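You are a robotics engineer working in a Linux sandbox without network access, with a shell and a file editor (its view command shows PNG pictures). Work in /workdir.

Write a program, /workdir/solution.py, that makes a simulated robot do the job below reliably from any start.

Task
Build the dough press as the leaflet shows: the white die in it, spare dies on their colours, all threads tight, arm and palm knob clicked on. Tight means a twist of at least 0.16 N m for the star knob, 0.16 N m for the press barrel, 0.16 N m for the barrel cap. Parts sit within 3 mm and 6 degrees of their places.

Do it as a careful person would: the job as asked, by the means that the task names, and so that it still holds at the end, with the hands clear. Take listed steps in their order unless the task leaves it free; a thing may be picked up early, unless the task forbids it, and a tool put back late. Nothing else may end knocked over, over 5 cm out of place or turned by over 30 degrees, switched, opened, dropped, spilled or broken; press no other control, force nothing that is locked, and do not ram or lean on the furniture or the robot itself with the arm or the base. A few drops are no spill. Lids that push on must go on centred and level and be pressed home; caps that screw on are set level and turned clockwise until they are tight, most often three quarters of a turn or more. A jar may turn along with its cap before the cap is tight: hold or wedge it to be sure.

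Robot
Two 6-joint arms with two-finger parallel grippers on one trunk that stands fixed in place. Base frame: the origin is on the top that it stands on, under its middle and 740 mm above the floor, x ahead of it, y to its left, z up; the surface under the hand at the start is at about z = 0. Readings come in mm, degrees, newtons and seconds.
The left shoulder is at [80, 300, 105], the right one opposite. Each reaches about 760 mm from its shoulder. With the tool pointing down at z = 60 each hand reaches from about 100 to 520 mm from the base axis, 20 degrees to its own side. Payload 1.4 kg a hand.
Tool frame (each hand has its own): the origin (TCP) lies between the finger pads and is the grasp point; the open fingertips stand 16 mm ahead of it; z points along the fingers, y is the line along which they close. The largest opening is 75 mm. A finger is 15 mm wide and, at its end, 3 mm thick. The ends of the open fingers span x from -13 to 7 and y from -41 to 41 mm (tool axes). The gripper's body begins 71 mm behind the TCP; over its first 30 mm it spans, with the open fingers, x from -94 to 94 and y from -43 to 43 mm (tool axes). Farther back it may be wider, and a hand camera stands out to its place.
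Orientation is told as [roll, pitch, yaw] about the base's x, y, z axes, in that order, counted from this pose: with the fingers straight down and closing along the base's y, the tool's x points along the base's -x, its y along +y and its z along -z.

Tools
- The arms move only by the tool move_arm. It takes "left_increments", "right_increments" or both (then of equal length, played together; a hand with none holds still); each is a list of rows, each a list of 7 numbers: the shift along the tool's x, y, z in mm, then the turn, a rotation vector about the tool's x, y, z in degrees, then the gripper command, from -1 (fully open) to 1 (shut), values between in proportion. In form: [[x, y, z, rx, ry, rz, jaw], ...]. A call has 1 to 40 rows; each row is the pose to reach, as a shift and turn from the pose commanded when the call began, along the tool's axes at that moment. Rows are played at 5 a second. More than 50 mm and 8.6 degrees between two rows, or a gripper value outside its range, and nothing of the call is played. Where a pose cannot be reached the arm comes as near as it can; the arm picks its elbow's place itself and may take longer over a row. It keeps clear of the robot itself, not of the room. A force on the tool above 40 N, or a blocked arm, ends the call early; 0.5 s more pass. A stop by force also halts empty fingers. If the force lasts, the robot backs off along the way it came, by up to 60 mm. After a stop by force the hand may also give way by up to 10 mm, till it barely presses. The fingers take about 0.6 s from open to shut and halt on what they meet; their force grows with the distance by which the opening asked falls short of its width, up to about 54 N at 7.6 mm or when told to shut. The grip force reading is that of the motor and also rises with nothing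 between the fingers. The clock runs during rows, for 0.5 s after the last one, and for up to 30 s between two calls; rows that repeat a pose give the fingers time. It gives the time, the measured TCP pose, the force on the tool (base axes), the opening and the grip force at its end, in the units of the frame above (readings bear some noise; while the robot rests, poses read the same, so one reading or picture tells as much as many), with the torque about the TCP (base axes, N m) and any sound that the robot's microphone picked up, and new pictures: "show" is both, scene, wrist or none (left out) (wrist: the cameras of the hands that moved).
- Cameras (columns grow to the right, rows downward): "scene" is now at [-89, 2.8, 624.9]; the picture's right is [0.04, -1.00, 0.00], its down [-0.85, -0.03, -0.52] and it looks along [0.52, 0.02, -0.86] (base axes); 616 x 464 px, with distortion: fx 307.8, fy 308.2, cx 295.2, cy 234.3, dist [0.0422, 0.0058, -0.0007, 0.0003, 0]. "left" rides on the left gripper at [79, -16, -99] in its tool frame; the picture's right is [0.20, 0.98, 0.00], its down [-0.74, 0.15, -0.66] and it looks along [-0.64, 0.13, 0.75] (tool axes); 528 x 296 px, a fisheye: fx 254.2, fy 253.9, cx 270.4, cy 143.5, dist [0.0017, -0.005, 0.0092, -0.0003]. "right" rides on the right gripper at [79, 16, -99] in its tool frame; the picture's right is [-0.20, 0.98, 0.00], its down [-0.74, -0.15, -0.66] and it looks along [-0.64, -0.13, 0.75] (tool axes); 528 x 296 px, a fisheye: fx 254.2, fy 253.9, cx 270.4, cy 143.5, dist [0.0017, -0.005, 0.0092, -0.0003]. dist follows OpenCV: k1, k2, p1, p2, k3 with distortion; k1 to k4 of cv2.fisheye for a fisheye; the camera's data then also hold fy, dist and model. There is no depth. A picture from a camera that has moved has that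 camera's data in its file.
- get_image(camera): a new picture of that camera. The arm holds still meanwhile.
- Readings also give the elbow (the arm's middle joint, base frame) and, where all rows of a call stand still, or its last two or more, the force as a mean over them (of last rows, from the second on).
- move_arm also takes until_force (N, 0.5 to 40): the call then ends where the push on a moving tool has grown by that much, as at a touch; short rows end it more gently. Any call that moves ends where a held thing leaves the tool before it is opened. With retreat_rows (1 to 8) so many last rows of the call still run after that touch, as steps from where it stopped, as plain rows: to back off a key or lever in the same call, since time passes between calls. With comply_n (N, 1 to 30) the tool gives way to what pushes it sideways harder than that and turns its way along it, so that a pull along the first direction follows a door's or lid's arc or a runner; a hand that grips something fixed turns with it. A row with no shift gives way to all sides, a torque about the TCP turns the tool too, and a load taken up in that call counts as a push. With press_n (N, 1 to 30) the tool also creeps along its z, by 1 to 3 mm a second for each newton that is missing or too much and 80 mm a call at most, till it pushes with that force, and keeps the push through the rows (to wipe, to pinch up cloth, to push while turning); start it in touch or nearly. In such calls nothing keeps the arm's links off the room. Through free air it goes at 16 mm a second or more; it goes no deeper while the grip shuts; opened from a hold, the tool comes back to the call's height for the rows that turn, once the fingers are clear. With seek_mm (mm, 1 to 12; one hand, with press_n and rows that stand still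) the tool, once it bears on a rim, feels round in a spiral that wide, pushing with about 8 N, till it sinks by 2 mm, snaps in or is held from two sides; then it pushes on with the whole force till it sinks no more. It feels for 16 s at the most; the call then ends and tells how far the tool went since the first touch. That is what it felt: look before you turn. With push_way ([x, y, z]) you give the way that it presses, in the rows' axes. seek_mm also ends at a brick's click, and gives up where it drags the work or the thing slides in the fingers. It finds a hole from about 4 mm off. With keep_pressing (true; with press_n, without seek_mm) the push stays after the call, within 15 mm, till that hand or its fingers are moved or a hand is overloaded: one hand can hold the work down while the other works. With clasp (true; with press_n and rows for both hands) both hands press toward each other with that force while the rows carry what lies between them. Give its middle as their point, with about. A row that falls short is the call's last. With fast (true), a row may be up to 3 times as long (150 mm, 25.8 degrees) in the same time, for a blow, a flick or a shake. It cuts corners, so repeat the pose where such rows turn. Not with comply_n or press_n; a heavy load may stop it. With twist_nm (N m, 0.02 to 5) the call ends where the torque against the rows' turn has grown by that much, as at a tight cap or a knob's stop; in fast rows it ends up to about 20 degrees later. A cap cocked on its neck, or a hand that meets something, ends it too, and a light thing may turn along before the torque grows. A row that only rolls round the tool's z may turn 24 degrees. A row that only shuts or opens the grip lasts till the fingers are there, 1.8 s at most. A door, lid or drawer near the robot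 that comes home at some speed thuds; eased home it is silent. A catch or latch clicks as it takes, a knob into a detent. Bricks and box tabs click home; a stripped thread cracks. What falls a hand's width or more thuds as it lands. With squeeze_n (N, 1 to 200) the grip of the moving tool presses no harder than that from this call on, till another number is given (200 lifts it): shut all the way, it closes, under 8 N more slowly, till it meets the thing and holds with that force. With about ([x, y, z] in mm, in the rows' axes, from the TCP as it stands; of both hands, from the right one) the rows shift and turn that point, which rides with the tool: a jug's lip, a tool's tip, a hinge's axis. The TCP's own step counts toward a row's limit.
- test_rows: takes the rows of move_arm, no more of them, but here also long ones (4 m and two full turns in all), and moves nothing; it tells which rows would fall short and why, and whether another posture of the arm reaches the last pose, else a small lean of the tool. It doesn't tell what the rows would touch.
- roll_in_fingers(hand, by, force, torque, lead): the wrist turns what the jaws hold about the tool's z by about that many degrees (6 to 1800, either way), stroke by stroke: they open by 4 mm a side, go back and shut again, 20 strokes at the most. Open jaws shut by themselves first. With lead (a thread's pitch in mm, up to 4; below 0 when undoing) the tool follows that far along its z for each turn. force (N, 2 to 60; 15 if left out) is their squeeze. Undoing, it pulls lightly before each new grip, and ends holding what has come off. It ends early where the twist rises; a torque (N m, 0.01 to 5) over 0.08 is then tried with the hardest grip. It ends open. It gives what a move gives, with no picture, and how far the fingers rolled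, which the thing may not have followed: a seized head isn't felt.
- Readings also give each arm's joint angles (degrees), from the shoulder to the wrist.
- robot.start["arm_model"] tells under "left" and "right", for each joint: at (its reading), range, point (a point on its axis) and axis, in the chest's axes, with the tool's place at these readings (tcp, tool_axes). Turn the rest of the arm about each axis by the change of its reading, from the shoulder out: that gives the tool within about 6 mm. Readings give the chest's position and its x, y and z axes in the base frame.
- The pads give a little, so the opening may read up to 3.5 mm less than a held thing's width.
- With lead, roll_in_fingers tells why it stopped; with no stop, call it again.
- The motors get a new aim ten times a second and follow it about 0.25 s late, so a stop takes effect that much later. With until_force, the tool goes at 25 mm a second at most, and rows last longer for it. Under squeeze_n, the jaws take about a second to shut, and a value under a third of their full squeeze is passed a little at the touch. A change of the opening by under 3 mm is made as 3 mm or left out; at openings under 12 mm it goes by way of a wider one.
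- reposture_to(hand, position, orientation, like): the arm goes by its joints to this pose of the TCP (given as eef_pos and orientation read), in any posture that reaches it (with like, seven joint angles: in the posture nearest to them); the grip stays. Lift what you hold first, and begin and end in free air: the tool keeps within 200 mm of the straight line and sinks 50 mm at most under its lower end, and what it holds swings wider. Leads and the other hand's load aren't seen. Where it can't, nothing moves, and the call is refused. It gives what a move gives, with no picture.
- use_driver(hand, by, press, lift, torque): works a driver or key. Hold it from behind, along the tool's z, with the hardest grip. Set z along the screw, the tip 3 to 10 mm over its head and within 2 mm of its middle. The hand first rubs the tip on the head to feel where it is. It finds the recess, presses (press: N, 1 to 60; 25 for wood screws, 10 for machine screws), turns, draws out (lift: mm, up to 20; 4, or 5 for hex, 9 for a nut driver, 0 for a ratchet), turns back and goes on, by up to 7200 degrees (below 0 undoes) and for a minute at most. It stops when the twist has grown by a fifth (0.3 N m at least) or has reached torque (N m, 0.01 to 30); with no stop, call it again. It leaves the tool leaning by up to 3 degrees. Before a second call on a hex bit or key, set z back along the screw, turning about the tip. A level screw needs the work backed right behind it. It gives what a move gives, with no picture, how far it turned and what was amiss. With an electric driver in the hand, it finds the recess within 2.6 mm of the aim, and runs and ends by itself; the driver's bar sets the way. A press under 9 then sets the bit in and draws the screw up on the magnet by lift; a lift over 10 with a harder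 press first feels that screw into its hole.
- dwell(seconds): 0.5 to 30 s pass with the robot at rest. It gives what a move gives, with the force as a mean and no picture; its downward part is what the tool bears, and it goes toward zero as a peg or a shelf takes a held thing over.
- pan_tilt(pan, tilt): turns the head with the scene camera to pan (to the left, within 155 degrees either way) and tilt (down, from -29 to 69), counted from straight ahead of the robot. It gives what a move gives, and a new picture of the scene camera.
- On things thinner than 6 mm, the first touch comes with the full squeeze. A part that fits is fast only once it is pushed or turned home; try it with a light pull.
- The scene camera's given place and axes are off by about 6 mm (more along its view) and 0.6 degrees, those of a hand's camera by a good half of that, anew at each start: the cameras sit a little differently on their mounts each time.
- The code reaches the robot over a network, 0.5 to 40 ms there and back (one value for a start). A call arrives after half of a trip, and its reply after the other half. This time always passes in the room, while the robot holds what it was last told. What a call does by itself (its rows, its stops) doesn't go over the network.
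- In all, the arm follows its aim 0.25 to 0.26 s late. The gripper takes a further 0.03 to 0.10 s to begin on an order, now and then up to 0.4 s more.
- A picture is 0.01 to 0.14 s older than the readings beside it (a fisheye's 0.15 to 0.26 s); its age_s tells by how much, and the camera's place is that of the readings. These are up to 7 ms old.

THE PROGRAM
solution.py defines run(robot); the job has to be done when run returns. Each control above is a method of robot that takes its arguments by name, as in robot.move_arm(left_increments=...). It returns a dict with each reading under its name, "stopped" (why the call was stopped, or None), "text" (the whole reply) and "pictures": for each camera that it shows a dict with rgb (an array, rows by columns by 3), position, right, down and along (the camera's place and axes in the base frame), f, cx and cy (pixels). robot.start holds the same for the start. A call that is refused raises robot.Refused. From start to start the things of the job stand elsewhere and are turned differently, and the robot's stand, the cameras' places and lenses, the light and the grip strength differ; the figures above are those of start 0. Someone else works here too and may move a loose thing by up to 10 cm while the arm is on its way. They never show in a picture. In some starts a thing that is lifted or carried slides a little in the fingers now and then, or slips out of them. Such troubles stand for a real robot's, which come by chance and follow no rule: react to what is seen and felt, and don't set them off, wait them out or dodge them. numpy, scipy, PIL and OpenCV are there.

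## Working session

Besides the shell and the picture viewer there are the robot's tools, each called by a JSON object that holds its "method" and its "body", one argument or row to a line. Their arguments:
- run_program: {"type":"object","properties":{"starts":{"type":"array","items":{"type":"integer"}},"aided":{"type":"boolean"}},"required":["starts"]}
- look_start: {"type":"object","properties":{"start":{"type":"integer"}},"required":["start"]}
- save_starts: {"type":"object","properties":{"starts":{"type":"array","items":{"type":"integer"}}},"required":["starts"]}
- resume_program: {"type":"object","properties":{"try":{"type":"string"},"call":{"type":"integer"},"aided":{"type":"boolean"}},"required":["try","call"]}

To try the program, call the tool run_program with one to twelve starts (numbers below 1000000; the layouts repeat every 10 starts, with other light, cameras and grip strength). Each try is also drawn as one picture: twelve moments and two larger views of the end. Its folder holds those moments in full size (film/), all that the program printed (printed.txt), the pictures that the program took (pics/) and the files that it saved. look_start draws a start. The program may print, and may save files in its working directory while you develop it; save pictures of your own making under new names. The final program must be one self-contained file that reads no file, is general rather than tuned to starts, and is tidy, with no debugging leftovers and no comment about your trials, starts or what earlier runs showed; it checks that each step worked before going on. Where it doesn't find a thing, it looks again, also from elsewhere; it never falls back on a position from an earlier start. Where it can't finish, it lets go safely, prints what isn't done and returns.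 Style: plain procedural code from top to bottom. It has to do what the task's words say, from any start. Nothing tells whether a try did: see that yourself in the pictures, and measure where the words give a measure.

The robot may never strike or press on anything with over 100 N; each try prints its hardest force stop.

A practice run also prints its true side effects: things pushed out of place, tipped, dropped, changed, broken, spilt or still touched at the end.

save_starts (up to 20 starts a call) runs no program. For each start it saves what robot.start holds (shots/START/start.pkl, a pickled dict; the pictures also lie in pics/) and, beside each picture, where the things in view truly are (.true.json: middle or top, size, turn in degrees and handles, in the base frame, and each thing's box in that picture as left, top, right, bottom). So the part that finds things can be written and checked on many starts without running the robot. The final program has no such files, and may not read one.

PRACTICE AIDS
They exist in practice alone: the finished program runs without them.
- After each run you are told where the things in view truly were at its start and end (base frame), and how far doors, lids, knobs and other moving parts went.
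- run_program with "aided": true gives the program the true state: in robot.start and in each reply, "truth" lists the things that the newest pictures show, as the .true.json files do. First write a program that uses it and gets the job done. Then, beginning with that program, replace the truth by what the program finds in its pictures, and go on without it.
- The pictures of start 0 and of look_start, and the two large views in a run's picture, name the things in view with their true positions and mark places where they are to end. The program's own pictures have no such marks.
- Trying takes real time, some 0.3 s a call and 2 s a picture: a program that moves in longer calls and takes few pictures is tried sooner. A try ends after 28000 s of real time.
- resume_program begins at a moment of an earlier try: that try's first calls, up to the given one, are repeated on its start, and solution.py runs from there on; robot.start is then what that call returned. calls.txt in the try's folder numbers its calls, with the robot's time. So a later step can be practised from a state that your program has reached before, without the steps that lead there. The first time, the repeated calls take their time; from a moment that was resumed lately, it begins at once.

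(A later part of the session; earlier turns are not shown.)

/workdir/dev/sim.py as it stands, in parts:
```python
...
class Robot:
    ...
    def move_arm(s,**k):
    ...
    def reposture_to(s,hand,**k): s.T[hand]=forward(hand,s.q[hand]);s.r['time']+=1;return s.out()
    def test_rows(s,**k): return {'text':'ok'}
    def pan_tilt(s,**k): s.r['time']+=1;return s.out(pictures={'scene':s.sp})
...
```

```bash
cd /workdir; cat src/65_seek.py; cat src/45_look.py
```

```text
# ---------------------------------------------------------------- keeping track of the table

def find_anew(names, picture):
    """Looks for things afresh; those that the picture does not show are taken to be where they were."""
    before = {name: (thing['pose'], JOB['cov'][thing['rows'], thing['rows']].copy(), thing['on'])
              for name, thing in JOB['things'].items() if name in names}
    for name in names:
        lose(name)
    scan(picture, names)
    for name in names:
        if lost(name) or name in JOB['done'] and norm(offset(name)[:2]) < 12:
            believe(name, *before[name])
        elif name in JOB['done']:
            JOB['done'].remove(name)


def follow_stand(picture):
    if spot('stand', picture, (0, NUDGED)) is False:
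        find_anew(['stand'], picture)


def review(picture):
    """Follows the loose things that are no longer where they were."""
    follow_stand(picture)
    movable = [name for name in known_things() if loose(name) or name in (*FIXTURES[1:], *POCKETS) and not holder_of(name)]
    fits = {name: match(name, picture, spread(1.5, 1.5)) for name in movable}
    find_anew([name for name, seen in fits.items() if seen and seen['amount'] > 25 and seen['match'] < 0.55], picture)


def turn_head(pan, tilt):
    return take_in('scene', act('pan_tilt', pan=float(pan), tilt=float(tilt))['pictures']['scene'])


def look_over(picture):
    """Finds all that is lost in a picture of the head camera."""
    review(picture)
    scan(picture, ['stand'])
    if not lost('stand'):
        scan(picture, FIXTURES)
        scan(picture, STEPS)


def survey():
    """Raises the arms and looks over the whole table; the head ends facing the stand."""
    for hand in SIDE:
        park(hand)
    picture = turn_head(25, 58)
    look_over(picture)
    chart_walls(picture)
    chart_napkin(picture)
    if any(map(lost, SHAPES)):
        look_over(turn_head(-22, 60))
    if lost('stand'):
        raise RuntimeError('the stand is not to be seen')
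    look_over(turn_head(angle(*(middle_of('stand') - where('head')[:3, 3])[1::-1]) - 8, 57))


def calibrate(hand):
    """Learns an arm's errors by looking at the stand from two places; the head camera tells if that was moved meanwhile."""
    park(other_hand(hand))
    for along, near in ((-100, 260), (70, 200)):
        point = apply(where('stand'), np.array([[along * SIDE[hand], 0, PLATE_TOP]]))[0]
        watch(hand, point, ['stand'], hand + ' camera' if near < 250 else None, near)
        follow_stand(look('scene'))
        picture = look(hand)
        if not spot('stand', picture):
            forget_bends(hand, 1)
            raise RuntimeError('the %s hand does not see the stand where it was' % hand)
        spot(hand + ' board', picture, least=0.6)


def fold_napkin(near):
    """Pinches the napkin's edge next to a place, if a hand gets there, and lays it back towards the napkin's middle."""
    cloth = JOB['napkin']
    edge = cloth[norm(cloth - near, axis=1).argmin()]
    way = np.r_[unit(cloth.mean(0) - edge), 0]
    inward, headings, tilts = (a.ravel() for a in np.meshgrid((35, 45, 55), np.arange(0, 360, 15), np.arange(0, 61, 10)))
    tips = shift(*edge, 1.5 + 5 * np.sin(np.radians(tilts))) @ shift(*np.outer(way, inward))
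    pinch = tips @ turn('z', headings) @ turn('y', -tilts) @ DOWN @ shift(z=-TIP)
    stops = shift(*(np.outer((0, 0, 60, 60, 60), way) + np.outer((0, 60, 55, 30, 95), (0, 0, 1))).T) @ pinch[:, None]
    hand = 'left' if edge[1] > 0 else 'right'
    costs = strain_of(hand, stops, 44) + (tilts / 30) ** 2 + ((inward - 40) / 12) ** 2 + whim(len(tilts))
    if costs.min() >= BARRED:
        return
    pinch, above, carried, laid, clear = stops[costs.argmin()]
    park(other_hand(hand))
    JOB[hand]['opening'] = 44.0
    travel(hand, joints_for(hand, above))
    glide(hand, pinch, 8, force=(0, 0, -1))
    if set_jaws(hand, 0, 20) < 20:
        glide(hand, above, rest=0)
        glide(hand, carried, rest=0)
        glide(hand, laid)
        above = clear
    set_jaws(hand, 55)
    glide(hand, above, rest=0)
    JOB['napkin'] = NOWHERE[None, :2, 3]
    survey()


def look_closely(name):
    """Has a hand's camera find out how a part lies; tells whether the napkin lies on it."""
    hand = 'left' if middle_of(name)[1] > 0 else 'right'
    park(other_hand(hand))
    if not watch(hand, middle_of(name), [name], near=220):
        return False
    picture = look(hand)
    if napkin_gap(middle_of(name)) < 70:
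        spot(name, picture)
        chart_napkin(picture)
        if napkin_share(name, picture) > 0.17:
            return True
    find_anew([name], picture)
    return False


def seek(name):
    """Finds a lost part: with the head camera, then with the hands' cameras, and at last under the napkin."""
    if lost(name):
        survey()
    if lost(name) and name in JOB['last'] and not fallen(name):
        JOB['fallen'].add(name)
        survey()
    for aside in ((170, -110), (170, 110), (-90, 140), (-90, -140)):
        point = np.r_[np.clip(expected(name) + aside, TABLE[0] + 100, JOB['walls'] - 130), 10]
        hand = 'left' if point[1] > 0 else 'right'
        if lost(name):
            park(other_hand(hand))
        if lost(name) and watch(hand, point, [], near=270):
            picture = look(hand)
            spot('stand', picture, (0, NUDGED))
            scan(picture, [name])
    if lost(name) and JOB['not at'].pop(name, None) and JOB['tries'] % 2:
        survey()
    for _ in range(3):
        if lost(name) and napkin_gap(expected(name)) < 280:
            fold_napkin(expected(name))
    if lost(name):
        raise RuntimeError('the %s is not to be found' % name)


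# ---------------------------------------------------------------- looking

def arm_shade(hand, count):
    """The first so many balls that cover an arm."""
    centres, radii = arm_balls(hand, posture(hand), 0)
    return centres[:count], radii[:count]


def take_in(camera, picture):
    if camera in SIDE:
        fade_wobble(camera)
    else:
        JOB['things']['head']['pose'] = given_pose(picture)
    centres, radii = map(np.concatenate, zip(*(arm_shade(hand, LINKS if hand == camera else BULK) for hand in SIDE)))
    return {**prepare(picture), 'camera': camera + ' camera', 'arms': (apply(inv(where(camera + ' camera')), centres), radii)}


def look(camera):
    return take_in(camera, act('get_image', camera=camera)['pictures'][camera])


def match(name, picture, leeway):
    """Fits a thing's shape to a picture near where it is believed to be."""
    T, _, cov = relative(name, picture['camera'])
    others = covers(where(picture['camera']), [name], -0.3 if loose(name) else 8)
    return fit(picture, form_of(name), T, 2 * cov + leeway + spread(0.7, 0.5), others)


def spot(name, picture, leeways=(0,), least=0.5):
    """Corrects the belief by a picture, allowing in turn for these movements of the thing.

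    Tells whether the thing is seen there; None if it is out of sight.
    """
    for leeway in leeways:
        found = match(name, picture, leeway)
        if not found or found['amount'] < 15:
            return None
        if found['match'] < least or found['strain'] > 20:
            least = np.clip(found['match'] + 0.12, least, least + 0.12)
        elif found['strain'] < 10 or leeway is leeways[-1]:
            doubt(name, leeway)
            learn_fit(name, picture['camera'], found)
            return True
    return False


def agreement(name, picture):
    """How well a picture shows a thing just where it is believed to be."""
    T = relative(name, picture['camera'])[0]
    found = refine(picture, SHAPES[name], T, T, spread(0.15, 0.15), covers(where(picture['camera']), [name], 8))
    return found['match'] if found and found['amount'] >= 15 else 0.5


def follow(name, pictures):
    """Corrects the belief about a part and tells whether it is seen.

    It is taken to have slid, a little or far, only if the pictures that show it agree clearly better with that.
    """
    slide, outcomes = SLID, []
    if holder_of(name):
        carry = adjoint(inv(JOB['things'][name]['pose']) @ shift(z=8))
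        slide = carry @ spread((3, 0.3, 3), (2, 5, 2)) @ carry.T
    before = {key: JOB[key] for key in ('cov', 'things', *SIDE)}
    for size, price in ((0, 0), (1, 0.13), (2.2, 0.35)):
        if not outcomes or max(outcome[0] for outcome in outcomes) < 0.85 * len(pictures) - price:
            JOB.update(copy.deepcopy(before))
            doubt(name, size ** 2 * slide)
            seen = [spot(name, picture) for picture in pictures]
            pictures = [picture for picture, sight in zip(pictures, seen) if size or sight is not None]
            merit = sum(agreement(name, picture) for picture in pictures) - price - 0.15 * size * (False in seen)
            outcomes.append((merit, any(seen), {key: JOB[key] for key in before}))
    _, seen, belief = max(outcomes, key=lambda outcome: outcome[0])
    JOB.update(belief)
    return seen


def watch(hand, point, subjects, beside=None, near=190, others=None):
    """Brings a hand's camera to where it sees a point between its fingers: from above, or across another camera's view.

    It leaves room for these postures of the other arm, and tells whether it found such a place. The white die is seen
    from a little above, as it does not stand out against the walls.
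    """
    turns, slants, rolls, ranges = (a.ravel() for a in np.meshgrid(
        np.arange(0, 360, 12), (25, 40, 55, 70, 84), (-120, -80, -40, 0, 40, 80, 120), near * np.array([1, 1.25, 1.6, 2.1])))
    mount = JOB['things'][hand + ' camera']['pose']
    poses = (shift(*point) @ turn('z', turns) @ turn('y', -slants) @ DOWN @ turn('z', rolls) @ shift(z=-ranges)
             @ turn('x', 7 * SIDE[hand]) @ turn('y', 28) @ shift(*-mount[:3, 3]))
    q = joints_for(hand, poses)
    able = slack(hand, q) > 3
    if not able.any():
        return False
    q, eyes, ranges = q[able], poses[able] @ mount, ranges[able]
    sights, gaps = unit(point - eyes[:, :3, 3]), room(hand, q, 75, others=others)
    wanted = 36 + 6 * np.sqrt(np.diag(JOB['cov'])[JOB[hand]['rows']][:6].max())
    costs = ranges / 50 + (q[:, 0] / 90) ** 4 + (q[:, 5] / 90) ** 2 + (np.maximum(wanted - gaps, 0) / 8) ** 2 + whim(len(q)) / 2
    marks = point + ring(24, 0)[::6, :3]
    costs += 12 * shaded(eyes[:, None, :3, 3], marks, *arm_shade(other_hand(hand), None)).mean(1)
    if beside:
        costs += 5 * (sights @ unit(point - where(beside)[:3, 3])) ** 2
        costs += 25 * (sights[:, 2] + 0.42) ** 2 if 'white die' in subjects else 2 * sights[:, 2] ** 2
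    else:
        costs += 8 * (1 + sights[:, 2]) ** 2
    best = [i for i in np.argsort(costs) if gaps[i] > 20][:25]
    if not best:
        return False
    hidden = [1 - unhidden(apply(inv(eye), marks), covers(eye, [*subjects, *SIDE], 12)).mean() for eye in eyes[best]]
    JOB[hand]['opening'] = 75.0
    travel(hand, q[best[np.argmin(costs[best] + 12 * np.array(hidden))]], 3)
    return True
```

```bash
cd /workdir; ls runs | tail -12; for s in 260; do awk -F'[][ ]' '$2>=515 && $2<=548' runs/028_start$s/log.txt | cut -c1-260; done
```

```text
024_start247
024_start248
024_start249
027_start255
027_start256
027_start257
027_start258
028_start260
028_start263
028_start265
028_start268
other
[515 900s]    move r 13 {'fast': True} [235.  -33.  216.8] e [ 32. -25. 127.  20.  43.  23.] F [0.5, -0.6, 1.5] [-0.01, -0.13, -0.04] op 74.8 
[515 900s] << watch right . . left camera True
[517 900s] spot stand left  None  d [-0.  0.  0.  0.  0.  0.] 
[517 900s] spot press arm left  None  d [ 0.  0.  0. -0. -0. -0.] 
[517 900s] spot barrel left  None  d [ 0.  0.  0. -0. -0.  0.] 
[517 900s] spot stand right True m 0.76 n 84 s 0.5 d [-0.5 -0.4  0.2 -0.1  0.1  0. ] err [0.2 0.5 0. ] tilt 0/0
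[517 900s] spot press arm right True m 0.65 n 132 s 1.4 d [-0.1 -0.  -0.3 -0.  -0.1  0.1] err [ 1.   1.2 -0.5] tilt 0/0
[517 900s] spot barrel right True m 0.83 n 224 s 1.9 d [-0.2 -0.3 -0.5 -0.2 -0.6 -0. ] err [ 0.8  1.4 -0.9] tilt 1/0
[517 900s] spot plunger left  True m 0.82 n 53 s 0.1 d [-0.1 -0.1  0.2  0.1 -0.1 -0. ] 
[517 900s] spot plunger right True m 0.51 n 109 s 2.1 d [ 1.3  1.8  2.4  1.2 -0.9  0.1] err [0.2 2.3 1.6] tilt 2/2
[517 900s]    agree 0.81
[517 900s]    agree 0.51
[517 900s] spot plunger left  True m 0.84 n 53 s 0.1 d [ 0.2  0.3  0.6  0.7 -0.6 -0. ] 
[517 900s] spot plunger right True m 0.51 n 110 s 1.2 d [ 1.1  1.4  1.9  0.6 -0.5  0.1] err [0.2 2.3 1.6] tilt 2/2
[517 900s]    agree 0.82
[517 900s]    agree 0.51
[517 900s] spot plunger left  True m 0.84 n 55 s 0.0 d [ 0.3  0.4  0.8  1.  -0.8 -0.1] 
[517 900s] spot plunger right True m 0.51 n 109 s 1.1 d [ 1.   1.3  1.8  0.4 -0.3  0.1] err [0.2 2.3 1.6] tilt 2/2
[517 900s]    agree 0.82
[517 900s]    agree 0.51
[517 900s]   == STUDY plunger [-0.5 -5.5 87.1] tilt [1.8 1.3] sd [0.85, 0.61, 0.41] plunger c=[271.0, 67.0, 264.0] yaw 17.0 tilt 2 (call 517)
[517 900s] << line_up plunger left 180.0
[517 900s] >> feel_in plunger left 180.0 70.6 2.5
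[518 903s]    move l 9 {'fast': False} [274.3  73.8 283.4] e [ 49. -20.  97.  51.  95.   6.] F [0.8, -3.0, 4.3] [0.12, 0.09, 0.04] op 8.8 
[518 903s]       want [ 0.  -0.  73.6] got [-0.2 -0.6 74.6] tilt [0.1 0.2] f 0 lead [-0.5 -1.2  1.1 -2.5 -0.6 -0.6]
[520 903s] spot stand left  None  d [-0. -0.  0. -0. -0.  0.] 
[520 903s] spot press arm left  None  d [-0. -0.  0. -0. -0.  0.] 
[520 903s] spot barrel left  None  d [ 0.  0.  0. -0. -0.  0.] 
[520 903s] spot stand right True m 0.78 n 87 s 0.3 d [-0.2  0.1  0.1  0.   0.   0. ] err [ 0.3  0.6 -0. ] tilt 0/0
[520 903s] spot press arm right True m 0.62 n 134 s 0.8 d [-0.1 -0.  -0.1 -0.  -0.1  0. ] err [ 1.   1.3 -0.6] tilt 0/0
[520 903s] spot barrel right True m 0.79 n 224 s 2.2 d [-0.   0.  -0.2 -0.2 -0.2 -0. ] err [ 1.   1.5 -1.1] tilt 1/0
[520 903s] spot plunger left  True m 0.85 n 54 s 0.1 d [-0.  -0.1 -0.   0.  -0.  -0. ] 
[520 903s] spot plunger right True m 0.65 n 115 s 1.4 d [ 0.1 -0.3  0.1 -0.3 -0.1 -0. ] err [0.1 2.6 1. ] tilt 0/1
[520 903s]    agree 0.83
[520 903s]    agree 0.63
[520 903s] spot plunger left  True m 0.85 n 54 s 0.0 d [-0.2 -0.5 -0.2 -0.  -0.  -0. ] 
[520 903s] spot plunger right True m 0.65 n 115 s 1.3 d [ 0.4 -0.1  0.3 -0.3 -0.1  0.1] err [0.1 2.6 1. ] tilt 0/1
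[520 903s]    agree 0.83
[520 903s]    agree 0.63
[520 903s]   == STUDY plunger [ 0.  -0.4 74.8] tilt [ 0.5 -0.2] sd [0.75, 0.53, 0.35] plunger c=[275.0, 68.0, 252.0] yaw 17.0 tilt 1 (call 520)
[521 905s]    move l 2 {'fast': False} [275.   74.3 281.1] e [ 48. -21.  98.  50.  94.   5.] F [1.0, -3.4, 4.5] [0.09, 0.08, 0.12] op 8.8 
[521 905s]       want [ 0.   0.  72.6] got [-0.3  0.5 72.8] tilt [ 0.  -0.3] f 0 lead [-0.6 -1.1  1.  -2.4 -0.8 -0.5]
[522 908s]    move l 9 {'fast': False} [274.4  72.9 272.4] e [ 48. -21. 100.  49.  94.   6.] F [1.7, -3.7, 4.1] [0.15, 0.04, 0.01] op 8.8 
[522 908s]       want [ 0.   0.  66.1] got [ 0.2  0.1 64.2] tilt [0.1 0.2] f [ 0.   0.  -0.3] lead [-0.4 -1.1  0.8 -1.9 -0.5  0.4]
[524 908s] spot stand left  None  d [ 0.  0.  0. -0. -0. -0.] 
[524 908s] spot press arm left  None  d [-0. -0.  0.  0.  0.  0.] 
[524 908s] spot barrel left  None  d [ 0.  0. -0. -0.  0.  0.] 
[524 908s] spot stand right True m 0.77 n 83 s 0.9 d [ 0.1  0.2 -0.1  0.  -0.  -0.1] err [ 0.4  0.6 -0. ] tilt 0/0
[524 908s] spot press arm right True m 0.66 n 131 s 0.8 d [-0.  0. -0. -0. -0. -0.] err [ 1.1  1.3 -0.6] tilt 0/0
[524 908s] spot barrel right True m 0.80 n 187 s 0.3 d [ 0.   0.1 -0.1  0.  -0.  -0. ] err [ 1.   1.5 -1.2] tilt 1/0
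[524 908s] spot plunger left  True m 0.87 n 54 s 0.1 d [-0.1 -0.1 -0.1  0.1  0.   0. ] 
[524 908s] spot plunger right True m 0.74 n 99 s 0.1 d [ 0.1  0.1  0.1 -0.1  0.1  0. ] err [-0.2  1.8  1.4] tilt 1/1
[524 908s]    agree 0.85
[524 908s]    agree 0.74
[524 908s]   == STUDY plunger [ 0.2 -0.  64.2] tilt [-0.   0.2] sd [0.71, 0.5, 0.32] plunger c=[276.0, 69.0, 241.0] yaw 17.0 tilt 1 (call 524)
[524 908s] << feel_in plunger left 180.0 70.6 2.5 
[525 911s]    move l 13 {'fast': False} [273.   72.7 211.5] e [ 48. -26. 118.  35.  94.   6.] F [2.9, -0.8, 5.0] [0.15, 0.16, -0.07] op 8.8 
[525 911s]       want [ 0.  -0.  -1.5] got [-0.8  0.7  2.9] tilt [-0.4 -0.2] f 0 lead [ 0.4 -0.8  1.2 -2.6  0.7  0.5]
[525 911s] >> let_go plunger left barrel .
[526 912s]    move l 1 {'fast': False, 'squeeze_n': 200} [277.1  71.2 213.4] e [ 48. -26. 118.  34.  94.   6.] F [3.6, -2.5, 3.9] [0.08, 0.07, -0.04] op 65.8 
[527 915s]    move l 9 {'fast': False} [252.9  94.5 238.6] e [ 49. -32. 115.  43.  94.   6.] F [1.3, 2.2, -4.9] [-0.05, -0.08, -0.05] op 65.8 
[527 915s] << let_go plunger left barrel . 
[527 915s] >> check_seat plunger left
[529 915s] spot stand left  None  d [ 0.  0.  0. -0. -0.  0.] 
[529 915s] spot press arm left  None  d [ 0. -0.  0. -0.  0.  0.] 
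[529 915s] spot barrel left  True m 0.68 n 114 s 4.5 d [ 0.9  0.1  1.4 -0.   0.3 -0. ] 
[529 915s] spot stand right True m 0.74 n 88 s 0.4 d [-0.   0.2 -0.   0.   0.  -0. ] err [0.3 0.5 0. ] tilt 0/0
[529 915s] spot press arm right True m 0.63 n 125 s 0.5 d [-0.   0.1  0.1 -0.   0.  -0. ] err [ 1.   1.2 -0.6] tilt 0/0
[529 915s] spot barrel right True m 0.82 n 218 s 0.4 d [ 0.   0.  -0.1 -0.  -0.1 -0. ] err [ 0.9  1.  -1. ] tilt 1/0
[529 915s] spot plunger left  True m 0.73 n 44 s 1.0 d [-0.1 -0.3 -1.6 -0.6 -1.2  0. ] 
[529 915s] spot plunger right True m 0.66 n 47 s 3.4 d [-2.1 -2.5 -0.2 -1.5  1.3 -0. ] err [ 1.2  1.7 -0.5] tilt 2/0
[529 915s]    agree 0.74
[529 915s]    agree 0.65
[529 915s] spot plunger left  True m 0.77 n 43 s 0.2 d [ 0.  -0.4 -1.7 -0.3 -1.6 -0. ] 
[529 915s] spot plunger right True m 0.64 n 49 s 1.1 d [-2.3 -2.7 -0.1 -2.   1.8 -0. ] err [ 1.4  1.6 -0.6] tilt 2/0
[529 915s]    agree 0.74
[529 915s]    agree 0.64
[529 915s]   == STUDY plunger [1.3 3.3 1.2] tilt [-0.5 -2.3] sd [0.61, 0.52, 0.37] plunger c=[275.0, 67.0, 180.0] yaw 17.0 tilt 0 (call 529)
[529 915s] >> watch left . . right camera
[530 919s]    move l 9 {'fast': True} [229.2 121.6 203. ] e [ 19. -48. 139.  28.  53.  27.] F [-1.2, -1.9, 4.3] [0.11, 0.05, 0.04] op 74.8 
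[530 919s] << watch left . . right camera True
[533 919s] spot stand left  True m 0.68 n 99 s 1.7 d [-0.3 -0.6 -0.5  0.   0.1  0.2] 
[533 919s] spot press arm left  True m 0.67 n 160 s 4.2 d [ 0.2 -0.2  0.   0.1  0.2 -0.2] 
[533 919s] spot barrel left  True m 0.79 n 206 s 3.6 d [-0.1  0.4  0.1  0.   0.2  0.1] 
[533 919s] spot stand right True m 0.77 n 92 s 0.4 d [-0.1  0.1 -0.  -0.   0.  -0. ] 
[533 919s] spot press arm right True m 0.63 n 120 s 0.8 d [-0.1 -0.1  0.1 -0.   0.   0. ] 
[533 919s] spot barrel right True m 0.84 n 217 s 0.6 d [-0.  -0.1 -0.  -0.  -0.1  0. ] 
[533 919s] spot stand scene True m 0.88 n 379 s 1.3 d [-0.1  0.1 -0.1  0.   0.   0. ] err [0.1 0.5 0.1] tilt 0/0
[533 919s] spot press arm scene True m 0.76 n 150 s 0.2 d [-0.  0. -0. -0. -0.  0.] err [ 0.8  1.2 -0.4] tilt 0/0
[533 919s] spot barrel scene True m 0.82 n 220 s 1.0 d [ 0.   0.1 -0.   0.   0.1  0. ] err [ 0.9  1.  -0.9] tilt 1/0
[533 919s] spot plunger left  True m 0.86 n 37 s 2.1 d [-0.5  0.  -2.1  1.2 -0.7 -0. ] 
[533 919s] spot plunger right True m 0.75 n 37 s 0.9 d [ 0.6  0.7 -0.4 -0.5  0.4 -0. ] 
[533 919s] spot plunger scene True m 0.73 n 64 s 0.3 d [ 0.2  0.1  0.1  0.1 -0.1 -0. ] err [ 1.1  1.5 -2.7] tilt 1/0
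[533 919s]    agree 0.86
[533 919s]    agree 0.74
[533 919s]    agree 0.73
[533 919s] spot plunger left  True m 0.85 n 41 s 5.6 d [-2.1 -2.7  1.8  8.5 -6.   0. ] 
[533 919s] spot plunger right True m 0.73 n 37 s 14.3 d [ 2.8  3.9 -6.6 -6.8  5.2  0.1] 
[533 919s] spot plunger scene True m 0.73 n 62 s 0.5 d [ 0.1  0.1  0.2  0.2 -0.1 -0.1] err [ 1.1  2.1 -4.1] tilt 0/0
[533 919s]    agree 0.66
[533 919s]    agree 0.68
[533 919s]    agree 0.72
[533 919s]   == STUDY plunger [ 1.1  2.5 -1.2] tilt [-0.3 -1.5] sd [0.66, 0.76, 0.34] plunger c=[275.0, 67.0, 180.0] yaw 17.0 tilt 0 (call 533)
[533 919s] TROUBLE ('plunger',) the plunger is not in its place
[533 919s] >> withdraw left
[534 922s]    move l 1 {'fast': False} [230.6 121.1 203. ] e [ 19. -48. 139.  28.  53.  27.] F [-1.6, -2.2, -1.3] [0.0, 0.0, 0.03] op 74.8 
[535 922s]    move l 1 {'fast': False, 'squeeze_n': 200} [230.9 121.4 202.9] e [ 19. -48. 139.  28.  53.  27.] F [-2.5, -1.6, -1.3] [0.01, -0.01, 0.04] op 74.8 
[536 925s]    move l 9 {'fast': True} [358.2 301.3 510. ] e [  1. -34.  95.  15.  91.   2.] F [-1.6, -2.0, -4.9] [-0.05, 0.03, -0.05] op 74.8 
[536 925s] << withdraw left 
[536 925s] >> withdraw right
[537 926s]    move r 1 {'fast': False} [234.5 -34.  214.3] e [ 33. -25. 127.  20.  43.  23.] F [1.8, -0.9, -0.9] [0.06, -0.01, -0.01] op 74.8 
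[538 927s]    move r 1 {'fast': False, 'squeeze_n': 200} [234.2 -33.9 213.8] e [ 33. -25. 127.  20.  43.  23.] F [1.1, -0.5, -0.1] [0.03, -0.03, 0.02] op 74.8 
[539 929s]    move r 10 {'fast': True} [ 345.3 -291.7  524.4] e [  1. -36.  94.  14.  90.   3.] F [0.1, 1.2, -3.7] [0.01, 0.13, 0.07] op 74.8 
[539 929s] << withdraw right 
[539 929s] >> withdraw left
[539 929s] << withdraw left 
[539 929s] >> withdraw right
[539 929s] << withdraw right 
[539 929s] >> survey
[540 931s]    pan_ r 0 {'pan': 25.0, 'tilt': 58.0} [ 345.9 -294.   524.2] e [  1. -36.  94.  14.  91.   3.] F [-0.4, 0.2, -2.7] [0.0, 0.1, 0.06] op 74.8 
[540 931s] spot stand scene True m 0.87 n 379 s 0.5 d [-0.1 -0.1 -0.  -0.   0.  -0. ] err [0.  0.5 0.1] tilt 0/0
[541 933s]    pan_ r 0 {'pan': 3.3908655534053516, 'tilt': 57.0} [ 345.6 -294.1  524.5] e [  1. -36.  94.  14.  91.   3.] F [1.0, 1.5, -3.9] [0.02, 0.07, 0.07] op 74.8 
[541 933s] spot stand scene True m 0.87 n 382 s 0.3 d [-0.  0. -0. -0. -0. -0.] err [0.  0.5 0.1] tilt 0/0
[541 933s] << survey 
[541 933s] >> fit_part plunger
[541 933s] SNAP plunger
[541 933s] >> surround plunger
[541 933s] >> watch left . .
[542 938s]    move l 14 {'fast': True} [256.1 155.6 257.1] e [ -4. -15. 113.  77.  30.  50.] F [2.0, -0.4, 2.3] [0.13, -0.11, -0.02] op 74.8 
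[542 938s] << watch left . . True
[542 938s] >> watch right . . left camera
[543 941s]    move r 14 {'fast': True} [272.4  10.5 207.7] e [36.  3. 95. 46. 42.  8.] F [-4.5, -2.1, -2.1] [-0.02, -0.12, -0.06] op 74.8 
[543 941s] << watch right . . left camera True
[543 941s] << surround plunger 
[543 941s] >> check_seat plunger left
[545 941s] spot stand left  True m 0.87 n 189 s 0.4 d [ 0.1  1.4  0.   0.4  0.  -0. ] 
[545 941s] spot press arm left  True m 0.72 n 80 s 0.9 d [ 0.1 -0.3 -0.3  0.1  0.   0. ] 
[545 941s] spot barrel left  True m 0.71 n 184 s 3.1 d [ 0.3  0.  -0.5  0.2  0.3 -0. ] 
[545 941s] spot stand right True m 0.82 n 61 s 1.5 d [ 1.5 -2.2 -0.7 -0.5 -0.2  0.1] err [-0.   0.5  0.1] tilt 0/0
[545 941s] spot press arm right True m 0.77 n 82 s 1.4 d [-0.2 -0.1 -0.3 -0.   0.   0.1] err [ 0.7  1.1 -0.4] tilt 0/0
[545 941s] spot barrel right True m 0.77 n 216 s 2.3 d [-0.4 -0.2 -0.2  0.1 -0.2 -0.1] err [ 0.6  0.9 -0.9] tilt 1/0
[545 941s] spot plunger left  True m 0.74 n 64 s 0.4 d [-0.1  0.1 -1.1 -0.4  0.4 -0. ] 
[545 941s] spot plunger right True m 0.79 n 46 s 0.7 d [ 0.7  0.5  0.1  0.5 -0.7  0. ] err [ 0.3  1.8 -2.4] tilt 1/0
[545 941s]    agree 0.72
[545 941s]    agree 0.79
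[545 941s] spot plunger left  True m 0.73 n 64 s 0.4 d [ 0.7  0.4 -2.  -0.5  0.5 -0. ] 
[545 941s] spot plunger right True m 0.80 n 46 s 0.5 d [ 0.4  0.3  1.   0.7 -1.   0. ] err [ 0.3  1.6 -2.4] tilt 1/0
[545 941s]    agree 0.72
[545 941s]    agree 0.79
[545 941s]   == STUDY plunger [ 0.7  0.6 -0.9] tilt [-0.3 -0.1] sd [0.94, 0.49, 0.39] plunger c=[275.0, 67.0, 180.0] yaw 17.0 tilt 0 (call 545)
[545 941s] << check_seat plunger left 
[545 941s] << fit_part plunger 
[546 941s] spot stand scene True m 0.88 n 382 s 0.2 d [-0.  0. -0. -0. -0. -0.] err [0.  0.5 0.1] tilt 0/0
[546 941s] >> fit_part barrel cap
[546 941s] SNAP barrel cap
[546 941s] >> plan barrel cap
[546 941s] >> body_cost right barrel cap .
[547 948s]    move l 11 {'fast': True} [347.1 297.7 513.1] e [  1. -36.  95.  15.  91.   2.] F [0.1, 2.5, -3.8] [-0.05, 0.09, -0.01] op 74.8 
[548 948s]   test every row is in reach
[548 948s] << body_cost right barrel cap . 0
[548 948s] << plan barrel cap ('right', 40, 60, None)
[548 948s] >> grasp barrel cap right .
```

```bash
cd /workdir; awk -F'[][ ]' '$2>=532 && $2<=560' runs/028_start268/log.txt | grep -v "spot\|agree" | cut -c1-330
```

```text
[532 959s]    move r 18 {'fast': True} [264.7  68.3 168.9] e [ 44.  26.  74.  74.  28. -82.] F [-8.9, -2.9, -3.4] [-0.03, -0.07, -0.06] op 72.9 
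[533 960s]    move r 2 {'fast': False} [263.1  69.6 167.1] e [ 43.  26.  74.  74.  27. -82.] F [-8.2, -3.3, -3.0] [-0.06, -0.08, -0.04] op 72.9 
[534 961s]    move r 1 {'fast': False} [262.3  70.1 167.1] e [ 44.  26.  74.  74.  27. -82.] F [-6.2, -2.2, -3.3] [0.04, -0.01, -0.04] op 72.9 
[535 962s]    move r 1 {'fast': False, 'squeeze_n': 22} [262.2  69.5 167.4] e [ 44.  26.  74.  74.  27. -82.] F [3.1, 0.5, 0.4] [-0.04, 0.01, -0.02] op 52.3 
[536 973s]    move r 40 {'fast': False, 'twist_nm': 0.3} [261.4  70.7 166.4] e [ 78.  27.  72.  77. 151.  86.] F [3.0, -9.1, -0.1] [-0.19, 0.19, 0.07] op 52.1 
[536 973s]       swing -140 short 0.2 [ 1.8 -1.7 -1.4] h 0.0 tq [-0.19, 0.19, 0.07] grip 18.8 
[537 974s]    move r 1 {'fast': False, 'squeeze_n': 200} [257.9  71.8 166.7] e [ 79.  27.  72.  77. 151.  87.] F [0.9, -7.2, -4.0] [0.02, 0.07, 0.04] op 73.1 
[538 979s]    move r 18 {'fast': True} [265.3  67.7 169.5] e [ 43.  25.  74.  74.  28. -81.] F [-7.7, -3.3, -4.0] [-0.09, -0.11, -0.07] op 73.1 
[539 980s]    move r 2 {'fast': False} [262.9  69.9 167.3] e [ 43.  26.  74.  75.  27. -82.] F [-8.5, -3.3, -2.7] [-0.1, -0.07, -0.06] op 73.1 
[540 980s]    move r 1 {'fast': False} [262.9  70.3 167.3] e [ 44.  27.  73.  75.  27. -82.] F [3.7, 2.2, 1.4] [-0.06, 0.05, -0.03] op 73.1 
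[541 982s]    move r 1 {'fast': False, 'squeeze_n': 22} [261.9  70.3 166.6] e [ 44.  27.  73.  75.  27. -82.] F [3.9, 1.6, 1.0] [0.02, 0.07, 0.0] op 52.7 
[542 993s]    move r 40 {'fast': False, 'twist_nm': 0.3} [260.8  70.5 165.8] e [ 78.  27.  72.  76. 151.  86.] F [3.4, -9.7, 0.1] [0.09, 0.22, 0.33] op 51.9 
[542 993s]       swing -140 short 0.2 [ 0.7 -1.4 -2.2] h 0.0 tq [0.09, 0.22, 0.33] grip 20.2 
[543 994s]    move r 1 {'fast': False, 'squeeze_n': 200} [262.1  69.4 165.8] e [ 78.  27.  72.  77. 151.  87.] F [3.0, -8.9, 0.3] [0.15, 0.2, 0.32] op 51.7 
[544 995s]    move r 3 {'fast': False} [261.6  69.9 165.6] e [ 78.  28.  69.  80. 151.  90.] F [6.0, -9.3, -0.8] [0.11, 0.54, 0.32] op 51.7 
[544 995s]       swing -2 short -0.1 [ 0.9 -1.6 -2. ] h 0.0 tq [0.11, 0.54, 0.32] grip 55.5 
[545 996s]    move r 3 {'fast': False} [262.1  69.3 165.5] e [ 78.  31.  66.  85. 151.  94.] F [4.6, -11.7, -0.7] [0.28, 0.5, 0.33] op 51.7 
[545 996s]       swing -2 short -0.6 [ 1.4 -2.  -1.9] h 0.0 tq [0.28, 0.5, 0.33] grip 55.8 
[546 998s]    move r 3 {'fast': False} [262.1  69.1 165.9] e [ 78.  32.  65.  87. 151.  95.] F [5.5, -10.4, -0.1] [0.15, 0.6, 0.3] op 51.7 
[546 998s]       swing -2 short 0.2 [ 1.6 -2.  -1.9] h 0.0 tq [0.15, 0.6, 0.3] grip 55.9 
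[547 999s]    move r 3 {'fast': False} [262.1  69.  165.9] e [ 78.  32.  64.  88. 151.  96.] F [3.7, -10.1, 0.1] [0.13, 0.57, 0.34] op 51.7 right hand out of reach, approached as far as the arm can: row 3 (row 3: joint 4 at its end (1 is at the shoulder); short by 3.0 mm and 2.0 degrees)
[547 999s] TROUBLE ('barrel',) the right arm stopped: a pose was out of reach
[547 999s] >> withdraw left
[547 999s] << withdraw left 
[547 999s] >> withdraw right
[548 999s]    repo r 0  [262.1  69.4 165.5] e [ 78.  32.  64.  88. 151.  96.] F [0.6, 0.0, 0.3] [0.09, 0.27, 0.29] op 51.7 
[549 1000s]    move r 1 {'fast': False} [264.5  68.2 165.6] e [ 78.  32.  64.  88. 151.  96.] F [0.3, -0.7, 0.5] [0.15, 0.23, 0.28] op 51.7 
[550 1001s]    move r 1 {'fast': False, 'squeeze_n': 200} [263.8  68.2 166.1] e [ 78.  32.  64.  88. 151.  96.] F [-0.1, -5.3, -2.2] [0.0, -0.08, 0.01] op 69.5 
[551 1002s]    move r 4 {'fast': False} [263.7  68.3 166.1] e [ 78.  32.  64.  88. 151.  96.] F [0.8, -2.2, -0.2] [-0.02, -0.02, 0.03] op 69.5 right hand out of reach, approached as far as the arm can: row 2 (row 2: joint 4 at its end (1 is at the shoulder); short by 4.0 mm and 0.0 degrees)
[551 1002s] TROUBLE ('right',) the right arm stopped: a pose was out of reach
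[551 1002s] >> withdraw left
[551 1002s] << withdraw left 
[551 1002s] >> withdraw right
[552 1003s]    repo r 0  [263.6  68.7 165.9] e [ 78.  32.  64.  88. 151.  96.] F [-0.3, 0.4, 0.3] [0.0, 0.01, 0.01] op 69.5 
[553 1004s]    move r 1 {'fast': False} [264.5  68.4 165.8] e [ 78.  32.  64.  88. 151.  96.] F [-1.2, 2.7, 1.4] [-0.05, -0.06, -0.01] op 69.5 
[554 1004s]    move r 1 {'fast': False, 'squeeze_n': 200} [264.6  68.1 165.8] e [ 78.  32.  64.  88. 151.  96.] F [-0.9, -0.7, 0.1] [-0.03, -0.06, -0.04] op 74.5 
[555 1006s]    move r 4 {'fast': False} [263.6  68.5 165.9] e [ 78.  32.  64.  88. 151.  97.] F [0.5, -3.9, -1.7] [-0.03, -0.05, 0.03] op 74.5 
[556 1010s]    move r 15 {'fast': True} [ 347.5 -301.4  508.5] e [ -0. -35.  94.  17.  91.   4.] F [0.1, 1.6, 3.7] [0.06, 0.11, -0.02] op 74.5 
[556 1010s] << withdraw right 
[556 1010s] >> survey
[557 1012s]    pan_ r 0 {'pan': 25.0, 'tilt': 58.0} [ 348.2 -299.6  512.3] e [ -1. -35.  95.  16.  89.   3.] F [1.0, 1.9, 5.3] [0.06, 0.14, -0.02] op 74.5 
[558 1015s]    pan_ r 0 {'pan': 4.322654525727717, 'tilt': 57.0} [ 348.3 -299.9  512.1] e [ -1. -35.  95.  16.  89.   3.] F [0.9, 2.6, 4.0] [0.05, 0.13, -0.04] op 74.5 
[558 1015s] << survey 
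[558 1015s] >> fit_part barrel
[558 1015s] SNAP barrel
[558 1015s] >> take_hold_again barrel
[558 1015s] >> grasp barrel left .
[559 1019s]    move l 13 {'fast': True} [233.1  91.7 228.1] e [ 52. -13.  95.  69.  95.   6.] F [1.2, 0.8, 2.8] [-0.06, -0.07, -0.08] op 75.0 
```

```bash
cd /workdir; awk -F'[][ ]' '$2>=270 && $2<=290' runs/028_start263/log.txt | grep -v "agree" | cut -c1-300; cat src/40_belief.py
```

```text
[270 440s]    move l 7 {'fast': False} [316.6 162.8 140.9] e [ 30.   4.  96.  75.  81. -53.] F [-1.2, -0.4, -3.7] [-0.06, -0.02, 0.07] op 75.0 
[270 440s] << let_go press arm left stand . 
[270 440s] >> check_seat press arm left
[272 440s] spot stand left  True m 0.73 n 215 s 0.7 d [ 0.6  0.1 -0.  -0.1 -0.1 -0.1] 
[272 440s] spot stand right True m 0.78 n 283 s 0.8 d [-0.7 -0.3  0.1  0.   0.1  0.1] err [0.  0.7 0.3] tilt 0/0
[272 440s] spot press arm left  True m 0.67 n 410 s 1.3 d [-1.2 -0.4  1.7  0.3  0.4  0.4] 
[272 440s] spot press arm right True m 0.60 n 278 s 1.5 d [ 1.   0.2 -0.8 -0.1 -0.3  0.1] err [-0.3  0.8 -0.2] tilt 1/0
[272 440s] spot press arm left  True m 0.67 n 410 s 0.4 d [-1.7 -0.4  2.2  0.3  0.5  0.4] 
[272 440s] spot press arm right True m 0.60 n 278 s 2.7 d [ 1.5  0.3 -1.4 -0.1 -0.4  0.1] err [-0.3  0.9 -0.1] tilt 1/0
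[272 440s] spot press arm left  True m 0.67 n 410 s 0.1 d [-1.9 -0.5  2.4  0.3  0.6  0.4] 
[272 440s] spot press arm right True m 0.59 n 279 s 2.5 d [ 1.6  0.3 -1.4 -0.2 -0.3  0.1] err [-0.3  0.9 -0.1] tilt 1/0
[272 440s]   == STUDY press arm [-0.1 -0.3  0. ] tilt [ 0.5 -0.5] sd [0.4, 0.35, 0.33] press arm c=[319.0, 100.0, 105.0] yaw -87.0 tilt 0 (call 272)
[272 440s] << check_seat press arm left 
[272 440s] << fit_part press arm 
[273 440s] spot stand scene True m 0.76 n 295 s 0.3 d [ 0.1 -0.   0.  -0.  -0.   0.1] err [0.  0.6 0.3] tilt 0/0
[273 440s] >> fit_part star knob
[273 440s] SNAP star knob
[273 440s] >> plan star knob
[273 440s] >> body_cost left star knob .
[274 446s]    move r 12 {'fast': True} [ 336.1 -297.8  532.7] e [  1. -36.  94.  15.  90.   1.] F [0.1, 1.2, -3.2] [0.04, -0.1, 0.08] op 75.0 
[275 446s]   test every row is in reach
[275 446s] << body_cost left star knob . 0
[275 446s] << plan star knob ('left', 30, 36, None)
[275 446s] >> grasp star knob left .
[276 452s]    move l 15 {'fast': True} [ 178.2 -221.6   64.7] e [ 79.  44.  57.  52. 104.  34.] F [-2.3, 12.4, -1.9] [0.11, 0.09, -0.1] op 75.0 
[277 452s] spot star knob left  True m 0.75 n 92 s 6.0 d [ 1.2  0.2 -1.2 -0.8  0.1 -9.1] err [ 0.9  0.1 -1.4] tilt 1/0
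[278 453s]    move l 5 {'fast': False} [ 193.6 -225.    54.7] e [77. 44. 61. 45. 99. 25.] F [1.4, -7.4, 2.0] [0.12, -0.03, 0.1] op 56.1 
[279 455s]    move l 6 {'fast': False} [ 195.4 -233.4   36.3] e [77. 47. 60. 43. 99. 25.] F [-3.4, 10.2, -1.2] [0.09, 0.02, 0.09] op 56.1 
[280 456s]    move l 4 {'fast': False} [ 198.  -235.4   30.6] e [77. 48. 60. 43. 98. 24.] F [-2.6, 10.6, -0.9] [0.09, 0.0, 0.1] op 56.1 
[281 457s]    move l 2 {'fast': False} [ 194.3 -235.6   28.8] e [77. 48. 60. 43. 98. 24.] F [-0.2, 4.1, 1.4] [-0.08, 0.01, -0.06] op 56.1 
[282 463s]    move l 1 {'fast': False, 'squeeze_n': 200} [ 199.2 -235.    29.7] e [77. 48. 60. 43. 99. 24.] F [-0.4, 3.7, 3.2] [0.23, 0.02, -0.01] op 41.4 
[282 463s] TROUBLE ('star knob',) missed the star knob
[282 463s] >> withdraw left
[283 464s]    move l 1 {'fast': False} [ 200.9 -234.8   30.6] e [77. 48. 60. 43. 99. 24.] F [-1.3, 6.3, 0.3] [0.1, 0.03, -0.02] op 41.4 
[284 464s]    move l 1 {'fast': False, 'squeeze_n': 200} [ 199.9 -234.5   30.7] e [ 77.  48.  60.  43. 100.  24.] F [0.6, -0.4, 1.2] [0.06, -0.02, 0.02] op 59.4 
[285 467s]    move l 8 {'fast': False} [ 185.2 -217.4   57. ] e [ 78.  43.  62.  46. 100.  25.] F [2.8, -11.0, 1.0] [-0.02, 0.02, -0.1] op 59.4 
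[286 472s]    move l 17 {'fast': True} [336.8 296.5 524.5] e [ -0. -37.  94.  16.  89.   3.] F [-0.6, -2.2, 3.9] [-0.07, 0.13, 0.04] op 59.4 
[286 472s] << withdraw left 
[286 472s] >> withdraw right
[286 472s] << withdraw right 
[286 472s] >> withdraw left
[286 472s] << withdraw left 
[286 472s] >> withdraw right
[286 472s] << withdraw right 
[286 472s] >> survey
[287 473s]    pan_ r 0 {'pan': 25.0, 'tilt': 58.0} [ 335.5 -297.8  531.3] e [  1. -36.  94.  15.  91.   1.] F [-0.2, 1.2, -3.1] [0.05, -0.12, 0.07] op 75.0 
[287 473s] spot stand scene True m 0.79 n 405 s 0.2 d [-0.1  0.  -0.  -0.   0.   0. ] err [-0.   0.7  0.3] tilt 0/0
[288 476s]    pan_ r 0 {'pan': 1.3610784241975953, 'tilt': 57.0} [ 335.3 -297.9  531.7] e [  1. -36.  94.  16.  91.   1.] F [-0.2, 0.3, -3.0] [0.03, -0.08, 0.06] op 75.0 
[288 476s] spot stand scene True m 0.78 n 405 s 0.1 d [ 0. -0.  0.  0. -0.  0.] err [-0.   0.7  0.3] tilt 0/0
[288 476s] << survey 
[288 476s] >> fit_part star knob
[288 476s] SNAP star knob
[288 476s] >> plan star knob
[288 476s] >> body_cost right star knob .
[289 476s]   test every row is in reach
[289 476s] << body_cost right star knob . 0
[289 476s] << plan star knob ('right', 0, 36, '(142.0 -68.0 0.0 | 0.0 0.0 yaw 0.0)')
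[289 476s] >> grasp star knob right .
[290 483s]    move r 15 {'fast': True} [ 202.1 -240.    59.5] e [  9. -20. 136.  66.  92.  64.] F [0.3, -2.8, 1.4] [0.0, -0.04, 0.07] op 75.0 
# ---------------------------------------------------------------- what is known
# One Kalman filter holds the arms' errors and the poses of cameras and things. Each pose is given in the frame of
# what the thing is on (None: the table), and has six rows of the covariance.

BENDS = np.array([0, 0, 0, 0, 0, 0, 0, 0.8, 0.8, 3, 4, 0, -0.22, -0.04, -0.03, -0.04, -0.14, -0.12])
BEND_DOUBT = np.array([0.9, 0.6, 0.6, 3.8, 2, 3.3, 0, 1, 1, 2, 2, 0, 0.05, 0.03, 0.03, 0.04, 0.04, 0.04])
WOBBLE = spread(0.5, 0.18)
MOUNT = spread((2.5, 2.5, 4.5), 0.35)
NUDGED = spread((3, 3, 0.2), (0.2, 0.2, 3))
SLID = spread(3, 4)


def new_rows(cov):
    """Adds rows to the filter and returns their slice."""
    n = len(JOB['cov'])
    JOB['cov'] = np.pad(JOB['cov'], (0, len(cov)))
    JOB['cov'][n:, n:] = cov
    return slice(n, n + len(cov))


def believe(name, pose, cov, on=None):
    """Sets where a thing is, and forgets what was known of it."""
    rows = JOB['things'][name]['rows'] if name in JOB['things'] else new_rows(cov)
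    JOB['cov'][rows] = JOB['cov'][:, rows] = 0
    JOB['cov'][rows, rows] = cov
    JOB['things'][name] = {'pose': pose, 'on': on, 'rows': rows}


def doubt(name, cov):
    rows = JOB['things'][name]['rows']
    JOB['cov'][rows, rows] += cov


def read_pose(hand):
    reading = JOB['reading']
    roll, pitch, yaw = reading[hand + '_orientation']
    return shift(*reading[hand + '_eef_pos']) @ turn('z', yaw) @ turn('y', pitch) @ turn('x', roll) @ DOWN


def given_pose(picture):
    T = shift(*picture['position'])
    left, _, right = np.linalg.svd(np.array([picture['right'], picture['down'], picture['along']]).T)
    T[:3, :3] = left @ right
    return T


def bend_terms(hand, q, strain):
    """What a joint's true angle differs from its motor's by: an offset, sag under the hand's weight, and play."""
    return np.c_[np.eye(6), np.diag(joint_twists(hand, q)[1]), np.diag(np.tanh(np.broadcast_to(strain, 6) / 0.4))]


def posture(hand):
    """The true joint angles. The readings' origin is off too, which is told as a shift of the arm's foot."""
    arm, foot = JOB[hand], where(hand + ' foot')
    bends = bend_terms(hand, arm['motors'], arm['command'] - arm['motors']) @ arm['bends'] - 0.08 * arm['push']
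    return inverse(hand, inv(foot) @ forward(hand, inverse(hand, foot @ forward(hand, arm['motors'])) + bends))


def locate(name):
    """A thing's pose, and the twist by which each row of the filter moves it."""
    if name is None:
        return np.eye(4), np.zeros((6, len(JOB['cov'])))
    thing = JOB['things'][name]
    T, slopes = locate(thing['on'])
    if name in SIDE:
        arm, q = JOB[name], posture(name)
        slopes[:, arm['rows']] = adjoint(T) @ joint_twists(name, q)[0] @ bend_terms(name, q, arm['command'] - arm['motors'])
        T = T @ forward(name, q)
    T = T @ thing['pose']
    slopes[:, thing['rows']] += adjoint(T)
    return T, slopes


def where(name):
    if name is None:
        return np.eye(4)
    thing = JOB['things'][name]
    return where(thing['on']) @ (forward(name, posture(name)) @ thing['pose'] if name in SIDE else thing['pose'])


def relative(name, to):
    """A thing's pose in another's frame, the slopes of that pose, and its uncertainty."""
    (T, slopes), (base, base_slopes) = locate(name), locate(to)
    slopes = adjoint(inv(T)) @ (slopes - base_slopes)
    return inv(base) @ T, slopes, slopes @ JOB['cov'] @ slopes.T


def learn(name, to, measured, information, pull=np.zeros(6)):
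    """Takes in a measurement of a thing's pose in another's frame."""
    change = np.zeros(len(JOB['cov']))
    for _ in range(2):
        T, slopes, cov = relative(name, to)
        gain = JOB['cov'] @ slopes.T @ inv(np.eye(6) + information @ cov)
        step = gain @ (information @ (untwist(inv(T) @ measured) + slopes @ change) + pull) - change
        change += step
        for thing in JOB['things'].values():
            thing['pose'] = thing['pose'] @ twist(step[thing['rows']])
        for hand in SIDE:
            JOB[hand]['bends'] = JOB[hand]['bends'] + step[JOB[hand]['rows']]
    cov = JOB['cov'] - gain @ information @ slopes @ JOB['cov']
    JOB['cov'] = (cov + cov.T) / 2


def learn_fit(name, camera, found, coarseness=1.0):
    """Takes in a fit, allowing for what the shapes and pictures are off by."""
    T, middle = found['pose'], form_of(name)['middle']
    far = norm(apply(T, middle[None])) / 150
    carry = adjoint(shift(*middle))
    floor = carry @ spread(0.15 * far * coarseness, 0.15 * coarseness) @ carry.T
    sight = np.r_[unit(middle - inv(T)[:3, 3]), 0, 0, 0]
    soften = inv(np.eye(6) + found['information'] @ (floor + np.outer(sight, sight) * (0.6 * far * coarseness) ** 2))
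    learn(name, camera, T, soften @ found['information'], soften @ found['pull'])


def fade_wobble(hand):
    """The part of the tool's error that no term explains holds only near the posture in which it was seen."""
    arm, tool = JOB[hand], JOB['things'][hand]
    keep = 0.97 * np.exp(-norm(arm['motors'] - arm['seen at']) / 30)
    arm['seen at'] = arm['motors']
    tool['pose'] = twist(keep * untwist(tool['pose']))
    JOB['cov'][tool['rows']] *= keep
    JOB['cov'][:, tool['rows']] *= keep
    doubt(hand, (1 - keep ** 2) * WOBBLE)


def forget_bends(hand, share):
    rows, cov = JOB[hand]['first doubt']
    JOB['cov'][rows, rows] += share ** 2 * cov


def form_of(name):
    return hand_shape(JOB['reading'][name + '_opening']) if name in SIDE else SHAPES[name]


def known_things():
    return [name for name in SHAPES if not lost(name)]


def loose(name):
    return name in STEPS and JOB['things'][name]['on'] is None


def covers(eye, but, margin=-0.3):
    """The shapes that may hide a thing from a camera at this pose; loose parts are grown by the margin."""
    return [(form_of(name), inv(eye) @ where(name), 1.5 if name in SIDE else margin if loose(name) else -0.3)
            for name in known_things() + list(SIDE) if name not in (*but, *FLAT)] + [(TRUNK, inv(eye), 0)]


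def start_belief():
    """Sets up the filter. The wrists may be off by degrees, but at the start the tools are within mm of where they read."""
    JOB.update({'cov': np.zeros((0, 0)), 'things': {}, 'wood': {}, 'last': {}, 'not at': {}, 'fallen': set(), 'tries': 0, 'done': [],
                'walls': np.array([620.0, 600.0]), 'napkin': NOWHERE[None, :2, 3]})
    for name in SHAPES:
        believe(name, NOWHERE, spread(0, 0))
    for hand in SIDE:
        motors = inverse(hand, read_pose(hand))
        JOB[hand] = {'motors': motors, 'command': motors, 'seen at': motors, 'bends': BENDS, 'sag': np.zeros(6),
                     'rows': new_rows(np.diag(BEND_DOUBT ** 2)), 'opening': 75.0, 'adrift': True, 'push': np.zeros(6)}
        foot = shift(60, 300 * SIDE[hand])
        believe(hand + ' foot', foot @ turn('y', -0.7) @ inv(foot), adjoint(foot) @ spread(60, (0.4, 0.5, 0)) @ adjoint(foot).T)
        believe(hand, np.eye(4), WOBBLE, hand + ' foot')
        believe(hand + ' camera', inv(read_pose(hand)) @ given_pose(JOB['reading']['pictures'][hand]), MOUNT, hand)
    for hand in SIDE:
        learn(hand, None, read_pose(hand), spread(1 / 2.5, 0))
        rows = slice(JOB[hand]['rows'].start, JOB['things'][hand + ' foot']['rows'].stop)
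        JOB[hand]['first doubt'] = rows, JOB['cov'][rows, rows].copy()
    believe('head', np.eye(4), spread(0, 0))
    believe('scene camera', np.eye(4), spread((5, 5, 9), 0.6), 'head')
```

```bash
cd /workdir; cat > solution.py <<'EOF'
def run(robot):
    def probe(tag):
        out=[]
        for row in ([-600,0,0,0,0,0,-1],[0,0,-900,0,0,0,-1],[0,700,0,0,0,0,-1]):
            t=robot.test_rows(left_increments=[row])['text']
            i=t.find('short by');out.append(t[i:i+36])
        r=robot.dwell(seconds=0.5)
        print(tag,out,r['left_eef_pos'],r['left_orientation'])
    probe('start')
    robot.move_arm(left_increments=[[10,20,-30,0,0,5,-1],[20,40,-60,0,0,10,-1],[30,60,-90,0,0,15,-1]])
    probe('left moved')
    robot.move_arm(right_increments=[[0,0,-10,0,0,0,-1]])
    probe('right moved')
    r=robot.move_arm(right_increments=[[0,0,0,0,0,8*k,-1] for k in range(1,8)],twist_nm=0.02);print(r['stopped'])
    probe('right twist stop')
    robot.move_arm(left_increments=[[-10,-20,30,0,0,-5,-1]])
    probe('left moved')
    r=robot.move_arm(right_increments=[[0,0,10*k,0,0,0,-1] for k in range(1,18)],until_force=6);print(r['stopped'])
    probe('right force stop')
    robot.move_arm(left_increments=[[10,20,-30,0,0,5,-1]])
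    probe('left moved')
    r=robot.move_arm(right_increments=[[0,0,-40,0,0,0,-1]])
    r=robot.reposture_to(hand='right',position=r['right_eef_pos'],orientation=r['right_orientation'])
    probe('right repostured')
    robot.pan_tilt(pan=10,tilt=50)
    probe('head')
    r=robot.move_arm(right_increments=[[-40*k,0,-20*k,0,0,0,-1] for k in range(1,12)]);print(r['stopped'],r['text'][-300:])
    probe('right out of reach')
EOF
```

```text
(no output)
```

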